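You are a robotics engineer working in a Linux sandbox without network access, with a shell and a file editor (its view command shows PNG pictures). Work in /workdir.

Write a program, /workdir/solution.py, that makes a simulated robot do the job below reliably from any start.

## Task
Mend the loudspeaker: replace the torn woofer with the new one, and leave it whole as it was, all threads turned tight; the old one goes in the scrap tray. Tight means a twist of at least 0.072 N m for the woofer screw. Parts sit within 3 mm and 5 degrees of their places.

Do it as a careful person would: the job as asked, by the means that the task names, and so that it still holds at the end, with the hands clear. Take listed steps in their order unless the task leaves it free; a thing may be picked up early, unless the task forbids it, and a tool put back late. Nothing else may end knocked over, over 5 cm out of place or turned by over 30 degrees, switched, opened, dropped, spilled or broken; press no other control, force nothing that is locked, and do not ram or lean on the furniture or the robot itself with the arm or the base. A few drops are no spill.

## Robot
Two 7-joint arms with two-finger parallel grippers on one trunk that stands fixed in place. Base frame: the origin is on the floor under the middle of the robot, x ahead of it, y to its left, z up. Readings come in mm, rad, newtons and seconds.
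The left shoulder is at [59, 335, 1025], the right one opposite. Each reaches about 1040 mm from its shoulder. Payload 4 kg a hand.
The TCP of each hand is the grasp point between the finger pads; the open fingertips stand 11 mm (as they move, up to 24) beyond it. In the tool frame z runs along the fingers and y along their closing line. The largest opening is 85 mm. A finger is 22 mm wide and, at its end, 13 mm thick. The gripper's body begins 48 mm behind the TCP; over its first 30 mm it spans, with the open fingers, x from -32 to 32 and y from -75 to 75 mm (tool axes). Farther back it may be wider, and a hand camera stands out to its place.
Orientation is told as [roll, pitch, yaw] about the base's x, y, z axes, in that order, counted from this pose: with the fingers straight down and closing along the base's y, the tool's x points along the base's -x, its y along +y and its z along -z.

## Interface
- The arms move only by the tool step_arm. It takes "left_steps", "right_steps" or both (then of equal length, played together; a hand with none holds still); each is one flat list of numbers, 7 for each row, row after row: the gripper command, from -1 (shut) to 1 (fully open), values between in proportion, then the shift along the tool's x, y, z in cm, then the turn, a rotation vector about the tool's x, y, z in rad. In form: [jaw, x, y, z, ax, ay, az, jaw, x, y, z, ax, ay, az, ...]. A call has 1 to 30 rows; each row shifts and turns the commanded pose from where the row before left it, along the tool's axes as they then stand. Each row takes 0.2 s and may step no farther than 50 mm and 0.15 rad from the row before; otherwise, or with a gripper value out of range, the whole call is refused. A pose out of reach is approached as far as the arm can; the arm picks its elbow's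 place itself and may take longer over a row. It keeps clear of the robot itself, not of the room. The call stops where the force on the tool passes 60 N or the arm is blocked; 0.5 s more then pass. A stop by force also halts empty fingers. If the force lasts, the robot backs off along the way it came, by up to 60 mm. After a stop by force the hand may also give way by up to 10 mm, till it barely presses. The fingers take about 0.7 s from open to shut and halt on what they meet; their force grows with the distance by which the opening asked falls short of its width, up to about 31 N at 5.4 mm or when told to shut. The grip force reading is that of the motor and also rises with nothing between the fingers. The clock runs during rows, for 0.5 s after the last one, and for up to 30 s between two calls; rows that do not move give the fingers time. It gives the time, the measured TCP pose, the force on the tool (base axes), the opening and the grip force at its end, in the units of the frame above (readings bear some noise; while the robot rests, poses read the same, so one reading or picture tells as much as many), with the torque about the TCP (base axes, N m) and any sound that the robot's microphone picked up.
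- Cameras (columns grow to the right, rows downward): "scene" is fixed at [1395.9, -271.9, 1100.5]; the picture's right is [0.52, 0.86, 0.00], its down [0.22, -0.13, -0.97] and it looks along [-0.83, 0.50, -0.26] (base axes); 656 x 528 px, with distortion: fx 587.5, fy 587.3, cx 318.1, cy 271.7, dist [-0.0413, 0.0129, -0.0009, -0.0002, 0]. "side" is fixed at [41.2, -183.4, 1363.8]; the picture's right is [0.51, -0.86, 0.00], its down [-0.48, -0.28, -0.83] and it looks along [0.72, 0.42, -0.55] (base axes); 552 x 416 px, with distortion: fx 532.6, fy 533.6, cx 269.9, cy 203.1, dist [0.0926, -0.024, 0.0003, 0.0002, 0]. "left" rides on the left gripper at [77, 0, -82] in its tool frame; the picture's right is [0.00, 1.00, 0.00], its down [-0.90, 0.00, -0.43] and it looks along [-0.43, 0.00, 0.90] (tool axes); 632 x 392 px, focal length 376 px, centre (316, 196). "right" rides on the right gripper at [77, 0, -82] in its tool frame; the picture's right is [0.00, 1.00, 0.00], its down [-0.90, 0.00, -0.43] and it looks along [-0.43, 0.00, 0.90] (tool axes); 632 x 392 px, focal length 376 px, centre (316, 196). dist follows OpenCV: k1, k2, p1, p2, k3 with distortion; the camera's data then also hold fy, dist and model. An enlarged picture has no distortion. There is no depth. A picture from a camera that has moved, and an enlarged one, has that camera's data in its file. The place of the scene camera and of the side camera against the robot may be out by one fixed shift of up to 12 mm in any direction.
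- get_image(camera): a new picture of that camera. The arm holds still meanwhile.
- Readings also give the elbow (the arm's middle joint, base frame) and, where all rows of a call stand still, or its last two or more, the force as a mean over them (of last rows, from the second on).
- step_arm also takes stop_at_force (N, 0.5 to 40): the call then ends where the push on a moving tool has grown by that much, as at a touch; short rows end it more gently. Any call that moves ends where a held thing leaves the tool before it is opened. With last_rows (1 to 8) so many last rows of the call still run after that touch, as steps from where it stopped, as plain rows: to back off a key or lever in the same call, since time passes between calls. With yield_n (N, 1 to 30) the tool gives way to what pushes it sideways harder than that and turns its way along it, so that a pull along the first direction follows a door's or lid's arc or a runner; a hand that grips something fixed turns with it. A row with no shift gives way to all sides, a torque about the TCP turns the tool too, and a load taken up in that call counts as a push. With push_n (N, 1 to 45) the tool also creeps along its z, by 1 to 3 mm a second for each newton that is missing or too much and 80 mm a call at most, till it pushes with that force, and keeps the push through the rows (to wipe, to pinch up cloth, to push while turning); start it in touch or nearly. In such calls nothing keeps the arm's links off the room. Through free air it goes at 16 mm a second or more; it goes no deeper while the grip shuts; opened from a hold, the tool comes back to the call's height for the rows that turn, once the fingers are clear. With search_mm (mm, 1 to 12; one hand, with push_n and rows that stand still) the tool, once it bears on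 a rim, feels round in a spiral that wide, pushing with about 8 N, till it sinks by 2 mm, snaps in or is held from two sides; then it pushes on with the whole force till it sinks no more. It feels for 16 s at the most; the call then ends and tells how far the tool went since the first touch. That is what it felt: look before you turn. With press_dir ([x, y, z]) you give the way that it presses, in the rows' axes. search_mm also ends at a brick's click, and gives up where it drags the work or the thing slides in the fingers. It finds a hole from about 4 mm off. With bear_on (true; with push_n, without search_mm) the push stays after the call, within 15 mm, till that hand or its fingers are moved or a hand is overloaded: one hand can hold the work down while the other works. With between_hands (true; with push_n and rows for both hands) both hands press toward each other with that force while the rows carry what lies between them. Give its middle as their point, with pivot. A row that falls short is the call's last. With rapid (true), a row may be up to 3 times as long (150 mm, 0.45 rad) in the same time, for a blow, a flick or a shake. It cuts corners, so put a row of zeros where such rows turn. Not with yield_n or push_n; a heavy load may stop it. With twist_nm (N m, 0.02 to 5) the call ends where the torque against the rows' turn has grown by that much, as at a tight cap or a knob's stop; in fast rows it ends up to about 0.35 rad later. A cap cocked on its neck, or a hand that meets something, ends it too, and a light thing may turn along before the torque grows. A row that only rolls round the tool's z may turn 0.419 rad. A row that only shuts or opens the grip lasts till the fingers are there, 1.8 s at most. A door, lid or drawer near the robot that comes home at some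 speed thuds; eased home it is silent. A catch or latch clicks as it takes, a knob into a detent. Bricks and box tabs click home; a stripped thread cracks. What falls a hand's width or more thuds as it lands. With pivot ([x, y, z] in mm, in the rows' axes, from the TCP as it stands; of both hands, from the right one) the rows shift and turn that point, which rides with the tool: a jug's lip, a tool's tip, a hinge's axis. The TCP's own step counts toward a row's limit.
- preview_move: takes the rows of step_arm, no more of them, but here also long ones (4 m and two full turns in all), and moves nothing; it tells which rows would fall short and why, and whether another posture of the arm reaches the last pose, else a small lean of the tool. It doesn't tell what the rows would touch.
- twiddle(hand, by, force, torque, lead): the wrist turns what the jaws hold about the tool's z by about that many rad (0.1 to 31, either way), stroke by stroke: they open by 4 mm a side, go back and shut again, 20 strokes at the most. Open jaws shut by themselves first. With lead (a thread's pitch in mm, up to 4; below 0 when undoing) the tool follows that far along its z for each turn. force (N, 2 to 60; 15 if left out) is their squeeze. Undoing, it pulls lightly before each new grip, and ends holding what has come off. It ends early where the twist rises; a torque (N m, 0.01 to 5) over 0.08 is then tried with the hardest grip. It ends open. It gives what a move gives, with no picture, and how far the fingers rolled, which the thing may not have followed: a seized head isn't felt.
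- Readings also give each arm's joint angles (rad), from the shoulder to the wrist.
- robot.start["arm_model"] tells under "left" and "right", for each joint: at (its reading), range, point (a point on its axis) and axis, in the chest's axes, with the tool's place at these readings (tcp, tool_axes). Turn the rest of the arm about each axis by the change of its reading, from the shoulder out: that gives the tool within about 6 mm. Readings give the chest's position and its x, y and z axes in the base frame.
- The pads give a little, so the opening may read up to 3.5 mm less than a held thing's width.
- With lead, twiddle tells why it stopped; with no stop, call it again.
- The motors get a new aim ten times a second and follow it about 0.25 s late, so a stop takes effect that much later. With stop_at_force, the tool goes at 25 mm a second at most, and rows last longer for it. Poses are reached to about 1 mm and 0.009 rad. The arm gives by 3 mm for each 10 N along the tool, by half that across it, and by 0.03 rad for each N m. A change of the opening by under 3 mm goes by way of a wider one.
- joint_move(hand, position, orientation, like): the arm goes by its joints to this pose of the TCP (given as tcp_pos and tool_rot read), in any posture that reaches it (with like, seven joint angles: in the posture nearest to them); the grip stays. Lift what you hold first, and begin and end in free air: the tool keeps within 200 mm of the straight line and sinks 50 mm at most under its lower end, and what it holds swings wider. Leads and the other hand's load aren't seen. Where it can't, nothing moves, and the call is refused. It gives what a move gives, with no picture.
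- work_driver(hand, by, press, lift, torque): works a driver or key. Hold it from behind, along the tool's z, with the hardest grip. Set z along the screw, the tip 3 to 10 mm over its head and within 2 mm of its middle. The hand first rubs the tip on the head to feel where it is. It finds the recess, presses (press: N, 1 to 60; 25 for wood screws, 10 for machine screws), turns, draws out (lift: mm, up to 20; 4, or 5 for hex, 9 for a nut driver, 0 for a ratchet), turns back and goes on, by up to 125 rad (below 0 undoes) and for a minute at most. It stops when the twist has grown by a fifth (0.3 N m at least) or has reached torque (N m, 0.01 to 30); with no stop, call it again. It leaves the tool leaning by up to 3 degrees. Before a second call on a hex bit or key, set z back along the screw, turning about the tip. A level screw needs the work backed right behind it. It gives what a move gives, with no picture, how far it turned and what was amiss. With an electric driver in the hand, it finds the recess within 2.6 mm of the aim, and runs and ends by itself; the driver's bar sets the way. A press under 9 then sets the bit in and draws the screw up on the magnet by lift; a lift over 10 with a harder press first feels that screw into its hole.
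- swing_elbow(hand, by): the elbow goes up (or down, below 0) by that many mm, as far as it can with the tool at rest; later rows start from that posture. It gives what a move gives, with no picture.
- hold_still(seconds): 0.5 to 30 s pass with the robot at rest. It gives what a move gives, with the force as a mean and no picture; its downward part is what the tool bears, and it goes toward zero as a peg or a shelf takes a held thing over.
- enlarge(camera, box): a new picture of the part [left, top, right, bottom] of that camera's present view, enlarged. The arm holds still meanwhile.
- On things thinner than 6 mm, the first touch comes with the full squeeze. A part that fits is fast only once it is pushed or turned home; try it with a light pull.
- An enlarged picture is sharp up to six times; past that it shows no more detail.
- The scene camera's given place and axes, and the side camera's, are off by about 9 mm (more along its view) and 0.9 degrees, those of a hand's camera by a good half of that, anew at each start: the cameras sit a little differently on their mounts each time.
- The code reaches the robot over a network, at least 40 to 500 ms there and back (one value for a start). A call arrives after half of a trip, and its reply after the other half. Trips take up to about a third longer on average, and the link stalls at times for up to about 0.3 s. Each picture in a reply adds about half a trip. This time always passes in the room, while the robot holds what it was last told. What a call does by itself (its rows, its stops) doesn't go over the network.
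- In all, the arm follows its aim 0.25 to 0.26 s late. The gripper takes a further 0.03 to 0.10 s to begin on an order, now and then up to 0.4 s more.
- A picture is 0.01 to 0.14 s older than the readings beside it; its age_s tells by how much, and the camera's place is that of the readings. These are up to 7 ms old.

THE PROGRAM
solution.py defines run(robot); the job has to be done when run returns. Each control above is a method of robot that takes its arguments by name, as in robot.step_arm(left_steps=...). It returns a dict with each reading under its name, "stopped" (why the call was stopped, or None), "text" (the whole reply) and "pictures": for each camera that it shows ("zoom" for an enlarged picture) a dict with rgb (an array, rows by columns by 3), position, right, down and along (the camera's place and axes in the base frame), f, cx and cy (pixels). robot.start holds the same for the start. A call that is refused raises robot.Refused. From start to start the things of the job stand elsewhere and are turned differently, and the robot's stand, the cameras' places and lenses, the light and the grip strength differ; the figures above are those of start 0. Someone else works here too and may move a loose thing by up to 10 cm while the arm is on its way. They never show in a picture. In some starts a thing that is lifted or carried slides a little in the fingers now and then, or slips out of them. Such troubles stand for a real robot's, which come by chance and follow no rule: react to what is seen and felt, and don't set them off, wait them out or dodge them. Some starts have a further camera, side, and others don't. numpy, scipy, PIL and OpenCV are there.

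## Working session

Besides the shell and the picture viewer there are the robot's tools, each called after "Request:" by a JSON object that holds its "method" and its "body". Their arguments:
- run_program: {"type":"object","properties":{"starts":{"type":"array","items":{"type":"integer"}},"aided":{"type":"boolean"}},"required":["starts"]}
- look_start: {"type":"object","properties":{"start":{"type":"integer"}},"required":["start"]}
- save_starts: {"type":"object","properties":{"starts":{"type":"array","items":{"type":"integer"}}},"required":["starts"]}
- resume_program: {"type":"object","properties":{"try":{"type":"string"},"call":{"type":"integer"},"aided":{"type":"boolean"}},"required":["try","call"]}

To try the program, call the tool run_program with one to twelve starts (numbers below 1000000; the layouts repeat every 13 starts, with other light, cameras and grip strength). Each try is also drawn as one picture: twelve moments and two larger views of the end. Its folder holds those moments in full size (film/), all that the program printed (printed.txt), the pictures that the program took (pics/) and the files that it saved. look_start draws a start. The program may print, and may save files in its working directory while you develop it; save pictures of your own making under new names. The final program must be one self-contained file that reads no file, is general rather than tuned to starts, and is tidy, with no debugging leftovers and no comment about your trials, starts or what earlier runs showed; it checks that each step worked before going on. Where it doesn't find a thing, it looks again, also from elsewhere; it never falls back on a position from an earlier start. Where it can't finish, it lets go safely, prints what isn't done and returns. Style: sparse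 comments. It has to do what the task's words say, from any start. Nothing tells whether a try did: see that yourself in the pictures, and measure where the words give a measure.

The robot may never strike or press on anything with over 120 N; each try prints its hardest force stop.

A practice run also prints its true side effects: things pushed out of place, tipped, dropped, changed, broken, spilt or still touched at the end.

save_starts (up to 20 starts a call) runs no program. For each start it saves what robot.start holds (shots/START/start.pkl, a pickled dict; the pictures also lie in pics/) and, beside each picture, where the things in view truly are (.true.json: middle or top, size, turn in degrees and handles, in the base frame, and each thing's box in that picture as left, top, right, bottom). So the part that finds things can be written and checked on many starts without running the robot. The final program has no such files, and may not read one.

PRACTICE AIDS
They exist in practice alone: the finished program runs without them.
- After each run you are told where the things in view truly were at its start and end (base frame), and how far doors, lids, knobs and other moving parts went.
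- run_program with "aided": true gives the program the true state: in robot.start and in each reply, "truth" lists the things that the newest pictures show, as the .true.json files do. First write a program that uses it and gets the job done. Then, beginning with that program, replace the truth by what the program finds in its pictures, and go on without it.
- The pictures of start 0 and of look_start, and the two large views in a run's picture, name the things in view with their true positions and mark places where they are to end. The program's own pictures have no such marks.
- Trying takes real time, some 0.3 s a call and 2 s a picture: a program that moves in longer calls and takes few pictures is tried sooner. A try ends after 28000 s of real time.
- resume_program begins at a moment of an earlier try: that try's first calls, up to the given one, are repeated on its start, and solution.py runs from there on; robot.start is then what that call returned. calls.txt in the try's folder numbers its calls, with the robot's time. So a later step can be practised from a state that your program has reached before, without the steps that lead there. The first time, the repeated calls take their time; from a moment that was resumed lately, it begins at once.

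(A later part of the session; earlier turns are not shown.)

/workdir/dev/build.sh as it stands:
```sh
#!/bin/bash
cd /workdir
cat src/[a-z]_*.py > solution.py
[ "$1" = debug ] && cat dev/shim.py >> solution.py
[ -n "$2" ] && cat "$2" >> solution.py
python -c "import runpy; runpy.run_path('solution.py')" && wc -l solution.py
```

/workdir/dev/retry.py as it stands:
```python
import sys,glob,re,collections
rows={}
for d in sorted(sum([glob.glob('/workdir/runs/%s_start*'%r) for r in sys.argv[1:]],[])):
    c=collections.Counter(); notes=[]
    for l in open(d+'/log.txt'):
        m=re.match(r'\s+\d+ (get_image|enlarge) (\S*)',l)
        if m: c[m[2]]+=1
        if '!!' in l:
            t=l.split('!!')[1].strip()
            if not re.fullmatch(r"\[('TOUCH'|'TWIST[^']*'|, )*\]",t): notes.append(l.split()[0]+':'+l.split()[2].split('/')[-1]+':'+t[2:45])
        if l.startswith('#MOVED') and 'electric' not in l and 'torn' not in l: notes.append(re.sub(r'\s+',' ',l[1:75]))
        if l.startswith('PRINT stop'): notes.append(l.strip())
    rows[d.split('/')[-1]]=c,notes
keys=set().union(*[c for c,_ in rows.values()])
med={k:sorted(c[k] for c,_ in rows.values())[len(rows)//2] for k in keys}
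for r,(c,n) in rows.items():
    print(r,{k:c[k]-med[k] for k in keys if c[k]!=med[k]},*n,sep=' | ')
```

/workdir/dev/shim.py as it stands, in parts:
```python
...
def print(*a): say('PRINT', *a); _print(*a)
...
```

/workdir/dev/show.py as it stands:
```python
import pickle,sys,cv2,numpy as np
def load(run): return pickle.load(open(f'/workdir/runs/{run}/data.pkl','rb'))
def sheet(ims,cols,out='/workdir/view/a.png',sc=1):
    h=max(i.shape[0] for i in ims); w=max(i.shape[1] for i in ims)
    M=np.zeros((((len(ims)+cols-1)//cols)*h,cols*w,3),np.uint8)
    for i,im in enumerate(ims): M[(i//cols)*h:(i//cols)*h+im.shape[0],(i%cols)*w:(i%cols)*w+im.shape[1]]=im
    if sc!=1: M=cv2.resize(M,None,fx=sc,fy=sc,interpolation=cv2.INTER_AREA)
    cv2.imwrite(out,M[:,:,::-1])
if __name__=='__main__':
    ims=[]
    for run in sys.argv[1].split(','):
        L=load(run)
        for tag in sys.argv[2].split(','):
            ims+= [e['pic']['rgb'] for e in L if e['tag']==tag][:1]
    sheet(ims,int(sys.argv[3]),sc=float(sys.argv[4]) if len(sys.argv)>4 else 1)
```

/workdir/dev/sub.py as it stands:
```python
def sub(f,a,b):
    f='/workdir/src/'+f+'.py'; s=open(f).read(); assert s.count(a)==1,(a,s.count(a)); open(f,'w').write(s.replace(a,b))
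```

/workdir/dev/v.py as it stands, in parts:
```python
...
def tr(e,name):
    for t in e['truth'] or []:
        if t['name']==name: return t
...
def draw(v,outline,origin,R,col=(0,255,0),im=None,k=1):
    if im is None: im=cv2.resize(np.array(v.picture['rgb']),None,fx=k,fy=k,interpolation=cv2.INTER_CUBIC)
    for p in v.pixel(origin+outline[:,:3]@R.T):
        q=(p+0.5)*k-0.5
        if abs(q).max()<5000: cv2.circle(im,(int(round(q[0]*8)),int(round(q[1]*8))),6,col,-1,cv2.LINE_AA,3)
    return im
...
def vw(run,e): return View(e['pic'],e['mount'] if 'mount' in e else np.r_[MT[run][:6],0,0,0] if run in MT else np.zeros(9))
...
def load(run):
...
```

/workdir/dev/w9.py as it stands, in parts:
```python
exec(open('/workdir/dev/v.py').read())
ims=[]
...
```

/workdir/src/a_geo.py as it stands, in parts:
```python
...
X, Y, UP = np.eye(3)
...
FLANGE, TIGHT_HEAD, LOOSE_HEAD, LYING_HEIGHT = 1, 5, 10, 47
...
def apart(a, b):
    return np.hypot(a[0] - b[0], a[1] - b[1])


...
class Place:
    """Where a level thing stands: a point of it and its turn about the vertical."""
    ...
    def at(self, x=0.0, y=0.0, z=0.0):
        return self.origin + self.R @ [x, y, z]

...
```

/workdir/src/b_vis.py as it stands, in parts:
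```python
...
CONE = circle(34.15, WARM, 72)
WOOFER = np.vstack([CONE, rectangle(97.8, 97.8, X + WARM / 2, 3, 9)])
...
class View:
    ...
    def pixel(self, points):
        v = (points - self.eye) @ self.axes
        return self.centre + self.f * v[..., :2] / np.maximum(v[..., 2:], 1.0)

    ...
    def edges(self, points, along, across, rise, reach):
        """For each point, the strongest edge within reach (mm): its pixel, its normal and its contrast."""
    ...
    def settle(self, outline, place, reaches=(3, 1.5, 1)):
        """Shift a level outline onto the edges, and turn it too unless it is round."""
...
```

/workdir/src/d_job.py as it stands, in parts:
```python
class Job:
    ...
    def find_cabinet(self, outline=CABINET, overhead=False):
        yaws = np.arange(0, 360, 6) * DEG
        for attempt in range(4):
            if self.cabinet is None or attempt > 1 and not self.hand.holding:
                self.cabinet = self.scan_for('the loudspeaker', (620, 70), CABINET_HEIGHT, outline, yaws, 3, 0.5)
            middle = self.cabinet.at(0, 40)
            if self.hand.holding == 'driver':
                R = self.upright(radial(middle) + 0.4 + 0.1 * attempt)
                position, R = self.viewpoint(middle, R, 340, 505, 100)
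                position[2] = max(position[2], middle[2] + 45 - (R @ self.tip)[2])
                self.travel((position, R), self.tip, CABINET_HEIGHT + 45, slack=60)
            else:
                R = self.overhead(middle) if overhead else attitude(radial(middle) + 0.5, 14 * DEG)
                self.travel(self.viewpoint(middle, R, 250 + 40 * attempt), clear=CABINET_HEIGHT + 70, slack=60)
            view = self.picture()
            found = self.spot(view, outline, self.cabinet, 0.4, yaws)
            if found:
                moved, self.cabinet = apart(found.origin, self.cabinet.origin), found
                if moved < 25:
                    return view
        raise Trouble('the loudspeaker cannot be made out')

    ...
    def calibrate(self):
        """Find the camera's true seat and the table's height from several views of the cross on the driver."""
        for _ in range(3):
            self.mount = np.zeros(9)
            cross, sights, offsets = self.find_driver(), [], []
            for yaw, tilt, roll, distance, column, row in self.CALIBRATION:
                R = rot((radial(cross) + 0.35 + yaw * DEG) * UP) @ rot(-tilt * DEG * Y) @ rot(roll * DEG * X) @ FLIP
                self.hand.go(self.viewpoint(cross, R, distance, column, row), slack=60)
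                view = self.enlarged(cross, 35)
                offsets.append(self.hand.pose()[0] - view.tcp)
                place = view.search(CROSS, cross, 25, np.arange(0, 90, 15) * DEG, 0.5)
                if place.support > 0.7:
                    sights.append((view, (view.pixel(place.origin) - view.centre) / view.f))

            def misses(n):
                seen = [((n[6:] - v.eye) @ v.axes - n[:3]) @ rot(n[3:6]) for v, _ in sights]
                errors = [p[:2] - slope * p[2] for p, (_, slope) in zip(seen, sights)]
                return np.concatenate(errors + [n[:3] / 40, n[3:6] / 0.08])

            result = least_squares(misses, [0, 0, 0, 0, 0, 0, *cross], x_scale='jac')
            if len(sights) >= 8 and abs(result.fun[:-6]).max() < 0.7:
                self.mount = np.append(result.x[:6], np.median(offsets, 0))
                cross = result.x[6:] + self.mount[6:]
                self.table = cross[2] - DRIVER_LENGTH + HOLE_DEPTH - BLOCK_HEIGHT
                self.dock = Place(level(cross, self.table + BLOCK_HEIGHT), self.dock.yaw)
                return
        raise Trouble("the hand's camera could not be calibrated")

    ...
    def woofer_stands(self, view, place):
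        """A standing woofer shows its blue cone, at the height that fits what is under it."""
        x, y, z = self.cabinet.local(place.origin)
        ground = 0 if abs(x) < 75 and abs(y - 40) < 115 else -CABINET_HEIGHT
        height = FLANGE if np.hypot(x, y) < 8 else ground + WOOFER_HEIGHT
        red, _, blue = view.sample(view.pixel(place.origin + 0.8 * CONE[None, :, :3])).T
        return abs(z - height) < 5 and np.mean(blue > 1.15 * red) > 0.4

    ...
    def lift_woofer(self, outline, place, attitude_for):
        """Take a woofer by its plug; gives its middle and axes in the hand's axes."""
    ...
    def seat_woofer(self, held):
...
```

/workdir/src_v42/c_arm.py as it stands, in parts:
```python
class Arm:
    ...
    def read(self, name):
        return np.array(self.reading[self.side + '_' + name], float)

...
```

Request:
{"method": "run_program", "body": {"starts": [208,211,212,213,214,215], "aided": true}}

```text
start 208: the program ran to its end; ended at 650 s after 394 calls; force stops 0; side effects: none; picture: runs/044_start208/film.png
truly, at the start (base frame, mm): spare loudspeaker middle [666.0, 184.0, 806.0], turned 2.0 degrees; new woofer middle [462.0, 99.0, 773.0], turned -99.0 degrees; woofer screw middle [630.0, 104.0, 867.0], turned 2.0 degrees; woofer screw middle [627.0, 182.0, 867.0], turned 2.0 degrees; woofer screw middle [708.0, 106.0, 867.0], turned 2.0 degrees; woofer screw middle [705.0, 184.0, 867.0], turned 2.0 degrees; torn woofer middle [667.0, 144.0, 853.0], turned 2.0 degrees; scrap tray top [885.0, 125.0, 744.0], turned 0.0 degrees; electric cross screwdriver middle [426.0, 289.0, 899.0], turned -8.0 degrees; cross screwdriver middle [509.0, 276.0, 841.0], turned -8.0 degrees; way bar (green end pushed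 in: it drives in; red: o middle [427.0, 293.0, 848.0], slid to -5.0 (shut -5.0, open 5.0); tool block middle [468.0, 282.0, 775.0], turned -8.0 degrees
truly, at the end (base frame, mm): spare loudspeaker middle [665.0, 184.0, 806.0], turned 2.0 degrees; new woofer middle [667.0, 144.0, 853.0], turned -88.0 degrees; woofer screw middle [629.0, 104.0, 867.0], turned 121.0 degrees; woofer screw middle [627.0, 182.0, 867.0], turned 28.0 degrees; woofer screw middle [707.0, 106.0, 867.0], turned -23.0 degrees; woofer screw middle [705.0, 184.0, 867.0], turned -82.0 degrees; torn woofer middle [866.0, 129.0, 777.0], turned 4.0 degrees; scrap tray top [885.0, 125.0, 744.0], turned 0.0 degrees; electric cross screwdriver middle [428.0, 288.0, 899.0], turned -7.0 degrees; way bar (green end pushed in: it drives in; red: o middle [428.0, 293.0, 848.0], slid to -5.0 (shut -5.0, open 5.0); cross screwdriver middle [509.0, 277.0, 841.0], turned -8.0 degrees; electric cross screwdriver shaft middle [426.0, 288.0, 795.0], turned to 7585.5 degrees (shut 0.0, open 360.0); tool block middle [468.0, 282.0, 775.0], turned -8.0 degrees; leaflet middle [777.0, 476.0, 873.0], turned 5.0 degrees
truly, parts that move: way bar (green end pushed in: it drives in; red: o slides from -5 (shut) to 5 (open) mm: -5 at the start, -5 to 5 on the way, -5 at the end; electric cross screwdriver shaft turns from 0 (shut) to 360 (open) degrees: -0 at the start, -0 to 16661.2 on the way, 7585.5 at the end
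done: the new woofer is in, its screws are tight and the torn one is in the scrap tray

start 211: the program ran to its end; ended at 709 s after 385 calls; force stops 0; side effects: none; picture: runs/044_start211/film.png
truly, at the start (base frame, mm): spare loudspeaker middle [682.0, 142.0, 806.0], turned 0.0 degrees; new woofer middle [503.0, 65.0, 773.0], turned -152.0 degrees; woofer screw middle [643.0, 63.0, 867.0], turned 0.0 degrees; woofer screw middle [643.0, 141.0, 867.0], turned 0.0 degrees; woofer screw middle [721.0, 63.0, 867.0], turned 0.0 degrees; woofer screw middle [721.0, 141.0, 867.0], turned 0.0 degrees; torn woofer middle [682.0, 102.0, 853.0], turned 0.0 degrees; scrap tray top [885.0, 75.0, 744.0], turned 0.0 degrees; electric cross screwdriver middle [439.0, 231.0, 899.0], turned 22.0 degrees; way bar (green end pushed in: it drives in; red: o middle [438.0, 236.0, 848.0], slid to -5.0 (shut -5.0, open 5.0); cross screwdriver middle [517.0, 261.0, 841.0], turned 22.0 degrees; electric cross screwdriver shaft middle [439.0, 231.0, 795.0], turned to -0.0 degrees (shut 0.0, open 360.0); tool block middle [479.0, 246.0, 775.0], turned 22.0 degrees
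truly, at the end (base frame, mm): spare loudspeaker middle [682.0, 142.0, 806.0], turned 0.0 degrees; new woofer middle [681.0, 101.0, 853.0], turned 180.0 degrees; woofer screw middle [642.0, 63.0, 867.0], turned -157.0 degrees; woofer screw middle [643.0, 141.0, 867.0], turned -111.0 degrees; woofer screw middle [720.0, 62.0, 867.0], turned -147.0 degrees; woofer screw middle [721.0, 140.0, 867.0], turned 30.0 degrees; torn woofer middle [868.0, 79.0, 777.0], turned 2.0 degrees; scrap tray top [885.0, 75.0, 744.0], turned 0.0 degrees; electric cross screwdriver middle [443.0, 228.0, 899.0], turned 23.0 degrees; way bar (green end pushed in: it drives in; red: o middle [440.0, 233.0, 849.0], slid to -5.0 (shut -5.0, open 5.0); cross screwdriver middle [518.0, 262.0, 841.0], turned 22.0 degrees; electric cross screwdriver shaft middle [441.0, 230.0, 795.0], turned to 7488.1 degrees (shut 0.0, open 360.0); tool block middle [480.0, 246.0, 775.0], turned 22.0 degrees
truly, parts that move: way bar (green end pushed in: it drives in; red: o slides from -5 (shut) to 5 (open) mm: -5 at the start, -5 to 5 on the way, -5 at the end; electric cross screwdriver shaft turns from 0 (shut) to 360 (open) degrees: -0 at the start, -0 to 16577.8 on the way, 7488.1 at the end
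done: the new woofer is in, its screws are tight and the torn one is in the scrap tray

start 212: the program ran to its end; ended at 754 s after 433 calls; force stops 0; side effects: none; picture: runs/044_start212/film.png
truly, at the start (base frame, mm): spare loudspeaker middle [633.0, 41.0, 806.0], turned -10.0 degrees; new woofer middle [409.0, -37.0, 773.0], turned -136.0 degrees; woofer screw middle [581.0, -30.0, 867.0], turned -10.0 degrees; woofer screw middle [594.0, 47.0, 867.0], turned -10.0 degrees; woofer screw middle [658.0, -43.0, 867.0], turned -10.0 degrees; torn woofer middle [626.0, 2.0, 853.0], turned -10.0 degrees; scrap tray top [835.0, -25.0, 744.0], turned 0.0 degrees; electric cross screwdriver middle [380.0, 166.0, 899.0], turned -2.0 degrees; cross screwdriver middle [463.0, 161.0, 841.0], turned -2.0 degrees; way bar (green end pushed in: it drives in; red: o middle [380.0, 170.0, 848.0], slid to -5.0 (shut -5.0, open 5.0); electric cross screwdriver shaft middle [380.0, 165.0, 795.0], turned to -0.0 degrees (shut 0.0, open 360.0); tool block middle [422.0, 163.0, 775.0], turned -2.0 degrees
truly, at the end (base frame, mm): spare loudspeaker middle [632.0, 41.0, 806.0], turned -10.0 degrees; new woofer middle [625.0, 1.0, 853.0], turned -100.0 degrees; woofer screw middle [581.0, -30.0, 867.0], turned 144.0 degrees; woofer screw middle [594.0, 47.0, 867.0], turned -55.0 degrees; woofer screw middle [657.0, -44.0, 867.0], turned 101.0 degrees; woofer screw middle [671.0, 33.0, 867.0], turned -175.0 degrees; torn woofer middle [820.0, -19.0, 777.0], turned -4.0 degrees; scrap tray top [835.0, -25.0, 744.0], turned 0.0 degrees; electric cross screwdriver middle [384.0, 167.0, 899.0], turned -2.0 degrees; way bar (green end pushed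 in: it drives in; red: o middle [382.0, 172.0, 848.0], slid to -5.0 (shut -5.0, open 5.0); cross screwdriver middle [464.0, 161.0, 841.0], turned -3.0 degrees; electric cross screwdriver shaft middle [381.0, 166.0, 795.0], turned to 7356.1 degrees (shut 0.0, open 360.0); tool block middle [423.0, 164.0, 775.0], turned -3.0 degrees
truly, parts that move: way bar (green end pushed in: it drives in; red: o slides from -5 (shut) to 5 (open) mm: -5 at the start, -5 to 5 on the way, -5 at the end; electric cross screwdriver shaft turns from 0 (shut) to 360 (open) degrees: -0 at the start, -0 to 16630.5 on the way, 7356.1 at the end
done: the new woofer is in, its screws are tight and the torn one is in the scrap tray

start 213: the program ran to its end; ended at 690 s after 408 calls; force stops 0; side effects: none; picture: runs/044_start213/film.png
truly, at the start (base frame, mm): spare loudspeaker middle [567.0, -24.0, 806.0], turned -2.0 degrees; new woofer middle [325.0, -67.0, 773.0], turned -56.0 degrees; woofer screw middle [526.0, -102.0, 867.0], turned -2.0 degrees; woofer screw middle [528.0, -24.0, 867.0], turned -2.0 degrees; woofer screw middle [604.0, -105.0, 867.0], turned -2.0 degrees; woofer screw middle [606.0, -27.0, 867.0], turned -2.0 degrees; torn woofer middle [566.0, -64.0, 853.0], turned -2.0 degrees; scrap tray top [785.0, -75.0, 744.0], turned 0.0 degrees; electric cross screwdriver middle [302.0, 128.0, 899.0], turned -22.0 degrees; cross screwdriver middle [379.0, 96.0, 841.0], turned -22.0 degrees; way bar (green end pushed in: it drives in; red: o middle [304.0, 133.0, 848.0], slid to -5.0 (shut -5.0, open 5.0); electric cross screwdriver shaft middle [302.0, 128.0, 795.0], turned to -0.0 degrees (shut 0.0, open 360.0); tool block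 middle [341.0, 112.0, 775.0], turned -22.0 degrees; leaflet middle [692.0, 236.0, 873.0], turned -7.0 degrees
truly, at the end (base frame, mm): spare loudspeaker middle [567.0, -25.0, 806.0], turned -2.0 degrees; new woofer middle [566.0, -65.0, 853.0], turned -92.0 degrees; woofer screw middle [526.0, -103.0, 867.0], turned 43.0 degrees; woofer screw middle [528.0, -25.0, 867.0], turned -168.0 degrees; woofer screw middle [604.0, -105.0, 867.0], turned -114.0 degrees; woofer screw middle [606.0, -27.0, 867.0], turned 33.0 degrees; torn woofer middle [769.0, -67.0, 777.0], turned 8.0 degrees; scrap tray top [785.0, -75.0, 744.0], turned 0.0 degrees; electric cross screwdriver middle [304.0, 125.0, 899.0], turned -22.0 degrees; way bar (green end pushed in: it drives in; red: o middle [305.0, 130.0, 849.0], slid to -5.0 (shut -5.0, open 5.0); cross screwdriver middle [379.0, 96.0, 841.0], turned -22.0 degrees; electric cross screwdriver shaft middle [302.0, 127.0, 795.0], turned to 7178.2 degrees (shut 0.0, open 360.0); tool block middle [341.0, 111.0, 775.0], turned -22.0 degrees
truly, parts that move: way bar (green end pushed in: it drives in; red: o slides from -5 (shut) to 5 (open) mm: -5 at the start, -5 to 5 on the way, -5 at the end; electric cross screwdriver shaft turns from 0 (shut) to 360 (open) degrees: -0 at the start, -0.2 to 16442.3 on the way, 7178.2 at the end
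done: the new woofer is in, its screws are tight and the torn one is in the scrap tray

start 214: the program ran to its end; ended at 689 s after 432 calls; force stops 0; side effects: none; picture: runs/044_start214/film.png
truly, at the start (base frame, mm): spare loudspeaker middle [639.0, 80.0, 806.0], turned 0.0 degrees; new woofer middle [441.0, 21.0, 773.0], turned -177.0 degrees; woofer screw middle [600.0, 1.0, 867.0], turned 0.0 degrees; woofer screw middle [600.0, 79.0, 867.0], turned 0.0 degrees; woofer screw middle [678.0, 1.0, 867.0], turned 0.0 degrees; woofer screw middle [678.0, 79.0, 867.0], turned 0.0 degrees; torn woofer middle [639.0, 40.0, 853.0], turned 0.0 degrees; scrap tray top [835.0, 25.0, 744.0], turned 0.0 degrees; electric cross screwdriver middle [379.0, 214.0, 899.0], turned -16.0 degrees; cross screwdriver middle [459.0, 191.0, 841.0], turned -16.0 degrees; way bar (green end pushed in: it drives in; red: o middle [380.0, 219.0, 848.0], slid to -5.0 (shut -5.0, open 5.0); electric cross screwdriver shaft middle [378.0, 214.0, 795.0], turned to -0.0 degrees (shut 0.0, open 360.0); tool block middle [419.0, 202.0, 775.0], turned -16.0 degrees
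truly, at the end (base frame, mm): spare loudspeaker middle [638.0, 80.0, 806.0], turned 0.0 degrees; new woofer middle [638.0, 40.0, 853.0], turned 180.0 degrees; woofer screw middle [599.0, 1.0, 867.0], turned -81.0 degrees; woofer screw middle [599.0, 79.0, 867.0], turned 143.0 degrees; woofer screw middle [677.0, 1.0, 867.0], turned 25.0 degrees; woofer screw middle [677.0, 79.0, 867.0], turned -44.0 degrees; torn woofer middle [821.0, 30.0, 777.0], turned 5.0 degrees; scrap tray top [835.0, 25.0, 744.0], turned 0.0 degrees; electric cross screwdriver middle [382.0, 213.0, 899.0], turned -17.0 degrees; way bar (green end pushed in: it drives in; red: o middle [382.0, 217.0, 848.0], slid to -5.0 (shut -5.0, open 5.0); cross screwdriver middle [459.0, 191.0, 841.0], turned -15.0 degrees; electric cross screwdriver shaft middle [379.0, 212.0, 795.0], turned to 6774.3 degrees (shut 0.0, open 360.0); tool block middle [419.0, 201.0, 775.0], turned -15.0 degrees
truly, parts that move: way bar (green end pushed in: it drives in; red: o slides from -5 (shut) to 5 (open) mm: -5 at the start, -5 to 5 on the way, -5 at the end; electric cross screwdriver shaft turns from 0 (shut) to 360 (open) degrees: -0 at the start, -0.2 to 15998.5 on the way, 6774.3 at the end
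done: the new woofer is in, its screws are tight and the torn one is in the scrap tray

start 215: the program ran to its end; ended at 746 s after 429 calls; force stops 0; side effects: none; picture: runs/044_start215/film.png
truly, at the start (base frame, mm): spare loudspeaker middle [628.0, 111.0, 806.0], turned -5.0 degrees; new woofer middle [397.0, 51.0, 773.0], turned -85.0 degrees; woofer screw middle [583.0, 35.0, 867.0], turned -5.0 degrees; woofer screw middle [589.0, 113.0, 867.0], turned -5.0 degrees; woofer screw middle [660.0, 29.0, 867.0], turned -5.0 degrees; woofer screw middle [667.0, 107.0, 867.0], turned -5.0 degrees; torn woofer middle [625.0, 71.0, 853.0], turned -5.0 degrees; scrap tray top [835.0, 75.0, 744.0], turned 0.0 degrees; electric cross screwdriver middle [362.0, 248.0, 899.0], turned -14.0 degrees; cross screwdriver middle [443.0, 227.0, 841.0], turned -14.0 degrees; way bar (green end pushed in: it drives in; red: o middle [363.0, 252.0, 848.0], slid to -5.0 (shut -5.0, open 5.0); electric cross screwdriver shaft middle [362.0, 247.0, 795.0], turned to -0.0 degrees (shut 0.0, open 360.0); tool block middle [403.0, 237.0, 775.0], turned -14.0 degrees; leaflet middle [762.0, 408.0, 873.0], turned -7.0 degrees
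truly, at the end (base frame, mm): spare loudspeaker middle [627.0, 110.0, 806.0], turned -5.0 degrees; new woofer middle [623.0, 70.0, 853.0], turned -95.0 degrees; woofer screw middle [581.0, 35.0, 867.0], turned -37.0 degrees; woofer screw middle [588.0, 113.0, 867.0], turned -133.0 degrees; woofer screw middle [659.0, 28.0, 867.0], turned 80.0 degrees; woofer screw middle [666.0, 106.0, 867.0], turned -178.0 degrees; torn woofer middle [818.0, 80.0, 777.0], turned 1.0 degrees; scrap tray top [835.0, 75.0, 744.0], turned 0.0 degrees; electric cross screwdriver middle [364.0, 248.0, 899.0], turned -13.0 degrees; way bar (green end pushed in: it drives in; red: o middle [364.0, 252.0, 848.0], slid to -5.0 (shut -5.0, open 5.0); cross screwdriver middle [442.0, 225.0, 841.0], turned -14.0 degrees; electric cross screwdriver shaft middle [362.0, 247.0, 795.0], turned to 7254.2 degrees (shut 0.0, open 360.0); tool block middle [402.0, 236.0, 775.0], turned -14.0 degrees
truly, parts that move: way bar (green end pushed in: it drives in; red: o slides from -5 (shut) to 5 (open) mm: -5 at the start, -5 to 5 on the way, -5 at the end; electric cross screwdriver shaft turns from 0 (shut) to 360 (open) degrees: -0 at the start, -0 to 16344 on the way, 7254.2 at the end
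done: the new woofer is in, its screws are tight and the torn one is in the scrap tray
```

```bash
cd /workdir; for d in runs/044_*; do echo $d; grep -E "^#TILTED|^# lean" $d/log.txt | sed -E 's/ +/ /g; s/array//; s/# lean//' | paste - - | grep -v "TILTED 0.*\[ *-*0. -*0. -*0.\] true.*, [0-2])" | cut -c1-120; done; python dev/retry.py 044 | cut -c1-700
```

```text
runs/044_start208
#TILTED -11	 [11.01 -5.71 0. ] true (([0.1 , 0.74, 1.91]), 12)
#TILTED 9	 [-0.16 8.16 0. ] true (([0.06, 0.58, 0.06]), 9)
#TILTED -9	 [ 0.81 -9.98 0. ] true (([ 0.67, -0.44, 0.12]), 9)
#TILTED 8	 [-0.22 7.09 0. ] true (([-1.11, -0.63, 0.07]), 8)
runs/044_start211
#TILTED -11	 [10.34 -5.92 0. ] true (([ 0.82, 1.71, -0.03]), 11)
#TILTED 9	 [-0.84 8.29 0. ] true (([-0.16, -0.39, -0.3 ]), 9)
#TILTED -9	 [ 1.29 -9.65 0. ] true (([0.88, 0.28, 0.27]), 9)
#TILTED 0	 [ 0. -0. 0.] true (([-0.04, 0. , 0.02]), 4)
#TILTED 8	 [-1.23 7.26 0. ] true (([-0.28, 0.37, 0.19]), 9)
runs/044_start212
#TILTED -11	 [ 8.7 -8.5 0. ] true (([0.61, 0.61, 0.96]), 12)
#TILTED 9	 [-0.05 4.98 0. ] true (([-1.65, -0.21, -0.62]), 8)
#TILTED -9	 [-1.04 -9.62 0. ] true (([ 0.22, -0.1 , -0.34]), 9)
#TILTED 8	 [ 0.45 6.73 -0. ] true (([-1.46, 0.43, -0.16]), 8)
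runs/044_start213
#TILTED -11	 [ 7.63 -9.12 0. ] true (([ 1.47, 0.46, -0.27]), 11)
#TILTED 9	 [ 0.04 8.07 -0. ] true (([-0.37, 0.26, -0.37]), 9)
#TILTED -9	 [ -0.22 -10.04 0. ] true (([ 1.04, 0.02, -0.03]), 9)
#TILTED 8	 [ 1.91 6.13 -0. ] true (([-1.26, 0.57, 0.17]), 8)
runs/044_start214
#TILTED -11	 [ 11.2 -10.85 0. ] true (([0.98, 1.09, 0.2 ]), 15)
#TILTED 9	 [-3.42 7.72 0. ] true (([ 0.14, -0.14, 0.16]), 9)
#TILTED -9	 [ 1.26 -9.94 0. ] true (([ 1.18, 0.1 , -0.19]), 9)
#TILTED 8	 [-1.12 6.92 0. ] true (([-0.62, -0.17, -0.28]), 8)
runs/044_start215
#TILTED -11	 [ 9.73 -7.35 0. ] true (([-0.02, 0.16, 2.39]), 12)
#TILTED 9	 [-2.15 8.31 0. ] true (([-0.31, 0.02, -0.4 ]), 9)
#TILTED -9	 [ -0.08 -10. 0. ] true (([ 1.54, 0.56, -0.38]), 9)
#TILTED 8	 [-2.37 6.95 0. ] true (([-0.47, -0.38, 0.16]), 8)
044_start208 | {'fit_new_woofer/find_cabinet': 2, 'fit_new_woofer/find_woofer/scan': 1, 'fit_new_woofer/seat_woofer': 1} | 325:set_way:heard: click'] | 382:set_way:heard: click']
044_start211 | {'fit_new_woofer/lift_woofer': -1} | 314:set_way:heard: click'] | 373:set_way:heard: click']
044_start212 | {'fit_new_woofer/lift_woofer': -1, 'undo/seat_bit': 1} | 363:set_way:heard: click'] | 421:set_way:heard: click']
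044_start213 | {'fit_new_woofer/find_cabinet': 1, 'fit_new_woofer/find_woofer/scan': 1} | 204:lift_woofer:stopped in row 6 (left hand): the held thin | 340:set_way:heard: click'] | 396:set_way:heard: click']
044_start214 | {'fit_new_woofer/lift_woofer': -1, 'park_screw/pick_screw/find_cabinet': 1, 'park_screw/pick_screw/see_head': 1} | 359:set_way:heard: click'] | 420:set_way:heard: click']
044_start215 | {'fit_new_woofer/lift_woofer': 1} | MOVED new woofer [344.0, 84.0, 773.0] [-53. 33. 0.] -91.0 tilt 0 since  | MOVED new woofer [322.0, 97.0, 773.0] [-22. 13. 0.] -91.0 tilt 0 since  | 356:set_way:heard: click'] | 417:set_way:heard: click']
```

```bash
cd /workdir; awk '/seat_woofer/{f=1} f{print} /insert_screw/{if(f) exit}' runs/044_start208/log.txt | grep -E "^#|TOUCH|!!" | grep -v "search CONE" | sed -E 's/ +/ /g; s/screws.*//' | cut -c1-170 | head -40; for d in runs/044_*; do awk '/seat_woofer/{f=1} /seat_woofer.feed.*stop_at/{n++} /^# feed/{if(f){print n, $0}; f=0; n=0} /insert_screw/{f=0}' $d/log.txt; done
```

```text
# free WOOFER [667.98 143.63 954.16] sup 0.65
# woofer [-0.55 0.35 24.16] moved [-0.24 0.27 0.49] tilt [ 0.03 -0.56] err [-0.02 -0.37 -0.84] 0 yaw 91.7 -88.0
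# settle BOX [667.54 143.83 869.95] 1.9 sup 0.53
# put miss [ 0.23 0.73 -0.14]
# put miss [0.03 0.07 0.31]
 197 323 fit_new_woofer/seat_woofer/feed l 6 {'stop_at_force': 2} [662.5 146.7 894.2] F [ 0.1 -1.3 -3.1] Tz -0.02 w 19.5 j 1.37 0.04 !! ['TOUCH']
# feed True [ 0.44 0.52 -0.19]
# settle CABINET [667.61 144.19 869.95] 2.1 sup 0.78
# cabinet [667.61 144.19 869.95] 2.08 sup 0.78 err [ 0.22 0.16 -0.05] 2.0 
# settle CONE [668.3 144.99 870.95] 0.0 sup 0.58
# settle BOX [667.78 144.1 869.95] 2.1 sup 0.69
# cabinet [667.78 144.1 869.95] 2.11 sup 0.69 err [ 0.38 0.07 -0.05] 2.0 
# settle WOOFER [668.51 144.67 870.95] 2.2 sup 0.44
# search WOOFER [668.52 144.68 870.95] 2.2 sup 0.45
# settle WOOFER [668.63 143.77 874.45] 1.9 sup 0.47
# put miss [-0.26 -0.27 0.3 ]
# free WOOFER [667.19 143.67 949.69] sup 0.65
# woofer [-2.41 0.62 29.06] moved [-2.07 0.58 4.46] tilt [2.58 3.34] err [ 1.19 0.67 -1.31] 5 yaw -0.1 -90.0
# settle BOX [667.49 143.83 869.95] 2.0 sup 0.55
# put miss [ 0.46 -0.38 -0.18]
# put miss [ 0.08 -0.02 -0.28]
 225 368 fit_new_woofer/seat_woofer/feed l 6 {'stop_at_force': 2} [662.2 144.7 899.3] F [ 0.5 -0.8 -3.1] Tz -0.01 w 19.3 j 1.39 -0.03 !! ['TOUCH']
# feed True [ 0.5 0.33 -0.18]
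# settle CABINET [667.95 144. 869.95] 2.1 sup 0.75
# cabinet [667.95 144. 869.95] 2.09 sup 0.75 err [ 0.55 -0.02 -0.05] 2.0 
# settle CONE [668.64 144.79 870.95] 0.0 sup 0.64
1 # feed True [ 0.44  0.52 -0.19]
1 # feed True [ 0.5   0.33 -0.18]
2 # feed True [-0.68 -0.03 -0.25]
2 # feed True [-0.6   0.53 -0.25]
1 # feed True [0.25 0.12 0.04]
4 # feed True [-0.07 -0.27 -0.2 ]
4 # feed True [-0.12 -0.35 -0.2 ]
```

```bash
cd /workdir; cat > /tmp/p.py <<'E'
exec(open('/workdir/dev/v.py').read())
ims=[]
for run in '044_start208','044_start211':
  L=load(run)
  for e in [e for e in L if e['tag']=='fit_new_woofer/find_cabinet'][1:2]+[e for e in L if e['tag']=='fit_new_woofer/lift_woofer'][-1:]:
    v=vw('',e); t=tr(e,'new woofer'); p=v.settle(CONE,Place(np.array(t['centre'])+18*UP,0)); O=CONE; P=p.origin+O[:,:3]
    found,normal,con,sc=v.edges(P,O[:,6:9],O[:,3:6],O[:,9:],1.5); miss=np.sum((v.pixel(P)-found)*normal,1)
    print(run,e['n'],'%.2f'%p.support,'scale %.2f'%np.median(sc),'\n',np.round(con[::4],2),'\n',np.round(miss[::4],1))
    c=v.pixel(p.origin).astype(int); im=draw(v,CONE,p.origin,np.eye(3),k=2); im=cv2.copyMakeBorder(im,220,220,220,220,0); ims.append(im[2*c[1]:2*c[1]+440,2*c[0]:2*c[0]+440])
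sheet(ims,4)
E
python /tmp/p.py
```

```text
044_start208 201 0.57 scale 1.57 
 [0.26 0.23 0.23 0.23 0.23 0.27 0.22 0.25 0.24 0.22 0.22 0.26 0.25 0.25 0.21 0.21 0.24 0.21] 
 [-0.4 -0.1 -0.2  0.  -0.2 -0.3 -0.1 -0.4 -0.6 -1.  -1.2 -1.4 -1.4 -1.3 -1.1 -1.1 -0.8 -0.4]
044_start208 209 0.78 scale 2.37 
 [0.22 0.22 0.21 0.2  0.   0.05 0.17 0.22 0.19 0.22 0.17 0.05 0.   0.21 0.18 0.2  0.24 0.23] 
 [-0.1 -0.  -0.2 -0.2  3.7 -1.5  0.1 -0.6 -0.6 -0.4 -0.1  2.1 -3.8 -0.4 -0.2 -0.2 -0.4 -0.2]
044_start211 212 0.93 scale 1.57 
 [0.28 0.28 0.27 0.25 0.25 0.27 0.25 0.28 0.24 0.23 0.24 0.25 0.25 0.24 0.21 0.26 0.25 0.21] 
 [-0.3 -0.6 -0.8 -0.7 -0.6 -0.7 -0.6 -0.8 -0.4 -0.4 -0.5 -0.3 -0.3 -0.5 -0.2 -0.4 -0.3 -0.1]
044_start211 186 0.81 scale 2.38 
 [0.28 0.28 0.23 0.22 0.19 0.21 0.01 0.   0.26 0.24 0.21 0.24 0.   0.   0.22 0.24 0.28 0.24] 
 [-0.5 -0.3 -0.1  0.1 -0.1  0.1  1.2  3.8 -0.2 -0.3 -0.2 -0.3 -3.7  3.7 -0.1 -0.2 -0.3 -0. ]
```

View /workdir/view/a.png

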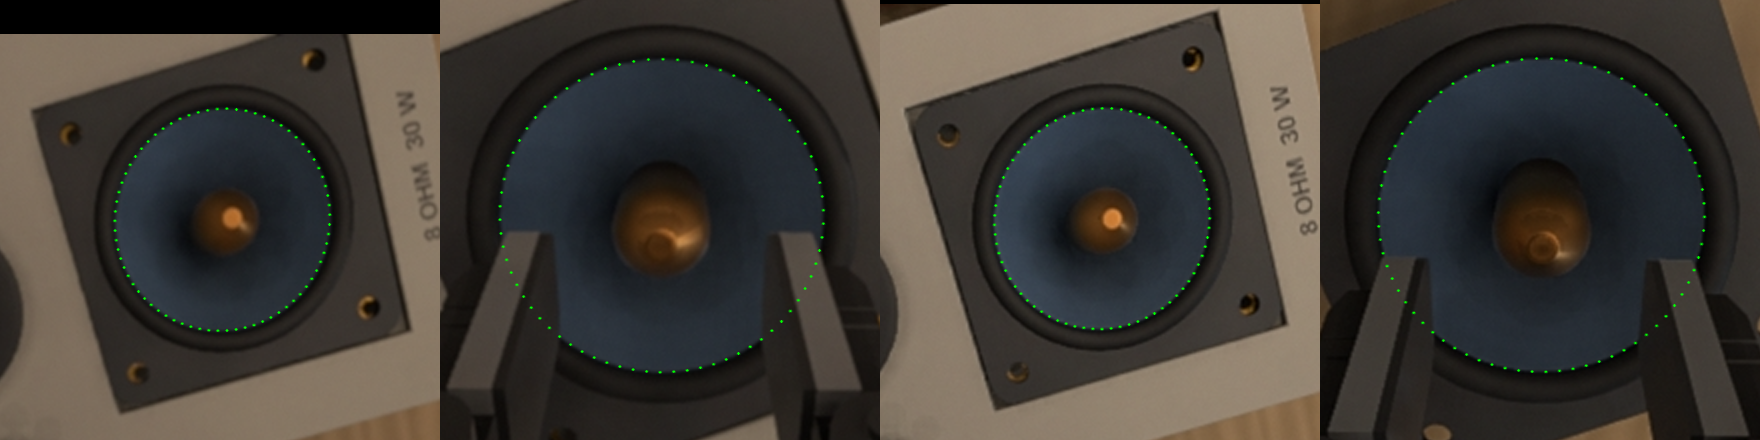

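```bash
cd /workdir; python - <<'E'
exec(open('/workdir/dev/sub.py').read())
sub('d_job','''        for _ in range(3):
            with suppress(Slipped):
                self.seat_woofer(self.lift_woofer(WOOFER, new, attitude_for))
                cone = self.find_cabinet(overhead=True).settle(CONE, Place(self.cabinet.at(z=FLANGE), 0))
                if cone.support > 0.6 and apart(cone.origin, self.cabinet.origin) < 1.5:
                    return
''','''        for attempt in range(4):
            with suppress(Slipped):
                self.seat_woofer(self.lift_woofer(WOOFER, new, attitude_for))
                view = self.find_cabinet(overhead=True)
                cone = view.settle(CONE, Place(self.cabinet.at(z=FLANGE), 0))
                centred = cone.support > 0.4 and apart(cone.origin, self.cabinet.origin) < 1.5 + 0.2 * attempt
                if centred and self.woofer_stands(view, cone):
                    return
''')
E
dev/build.sh debug
```

```text
1245 solution.py
```

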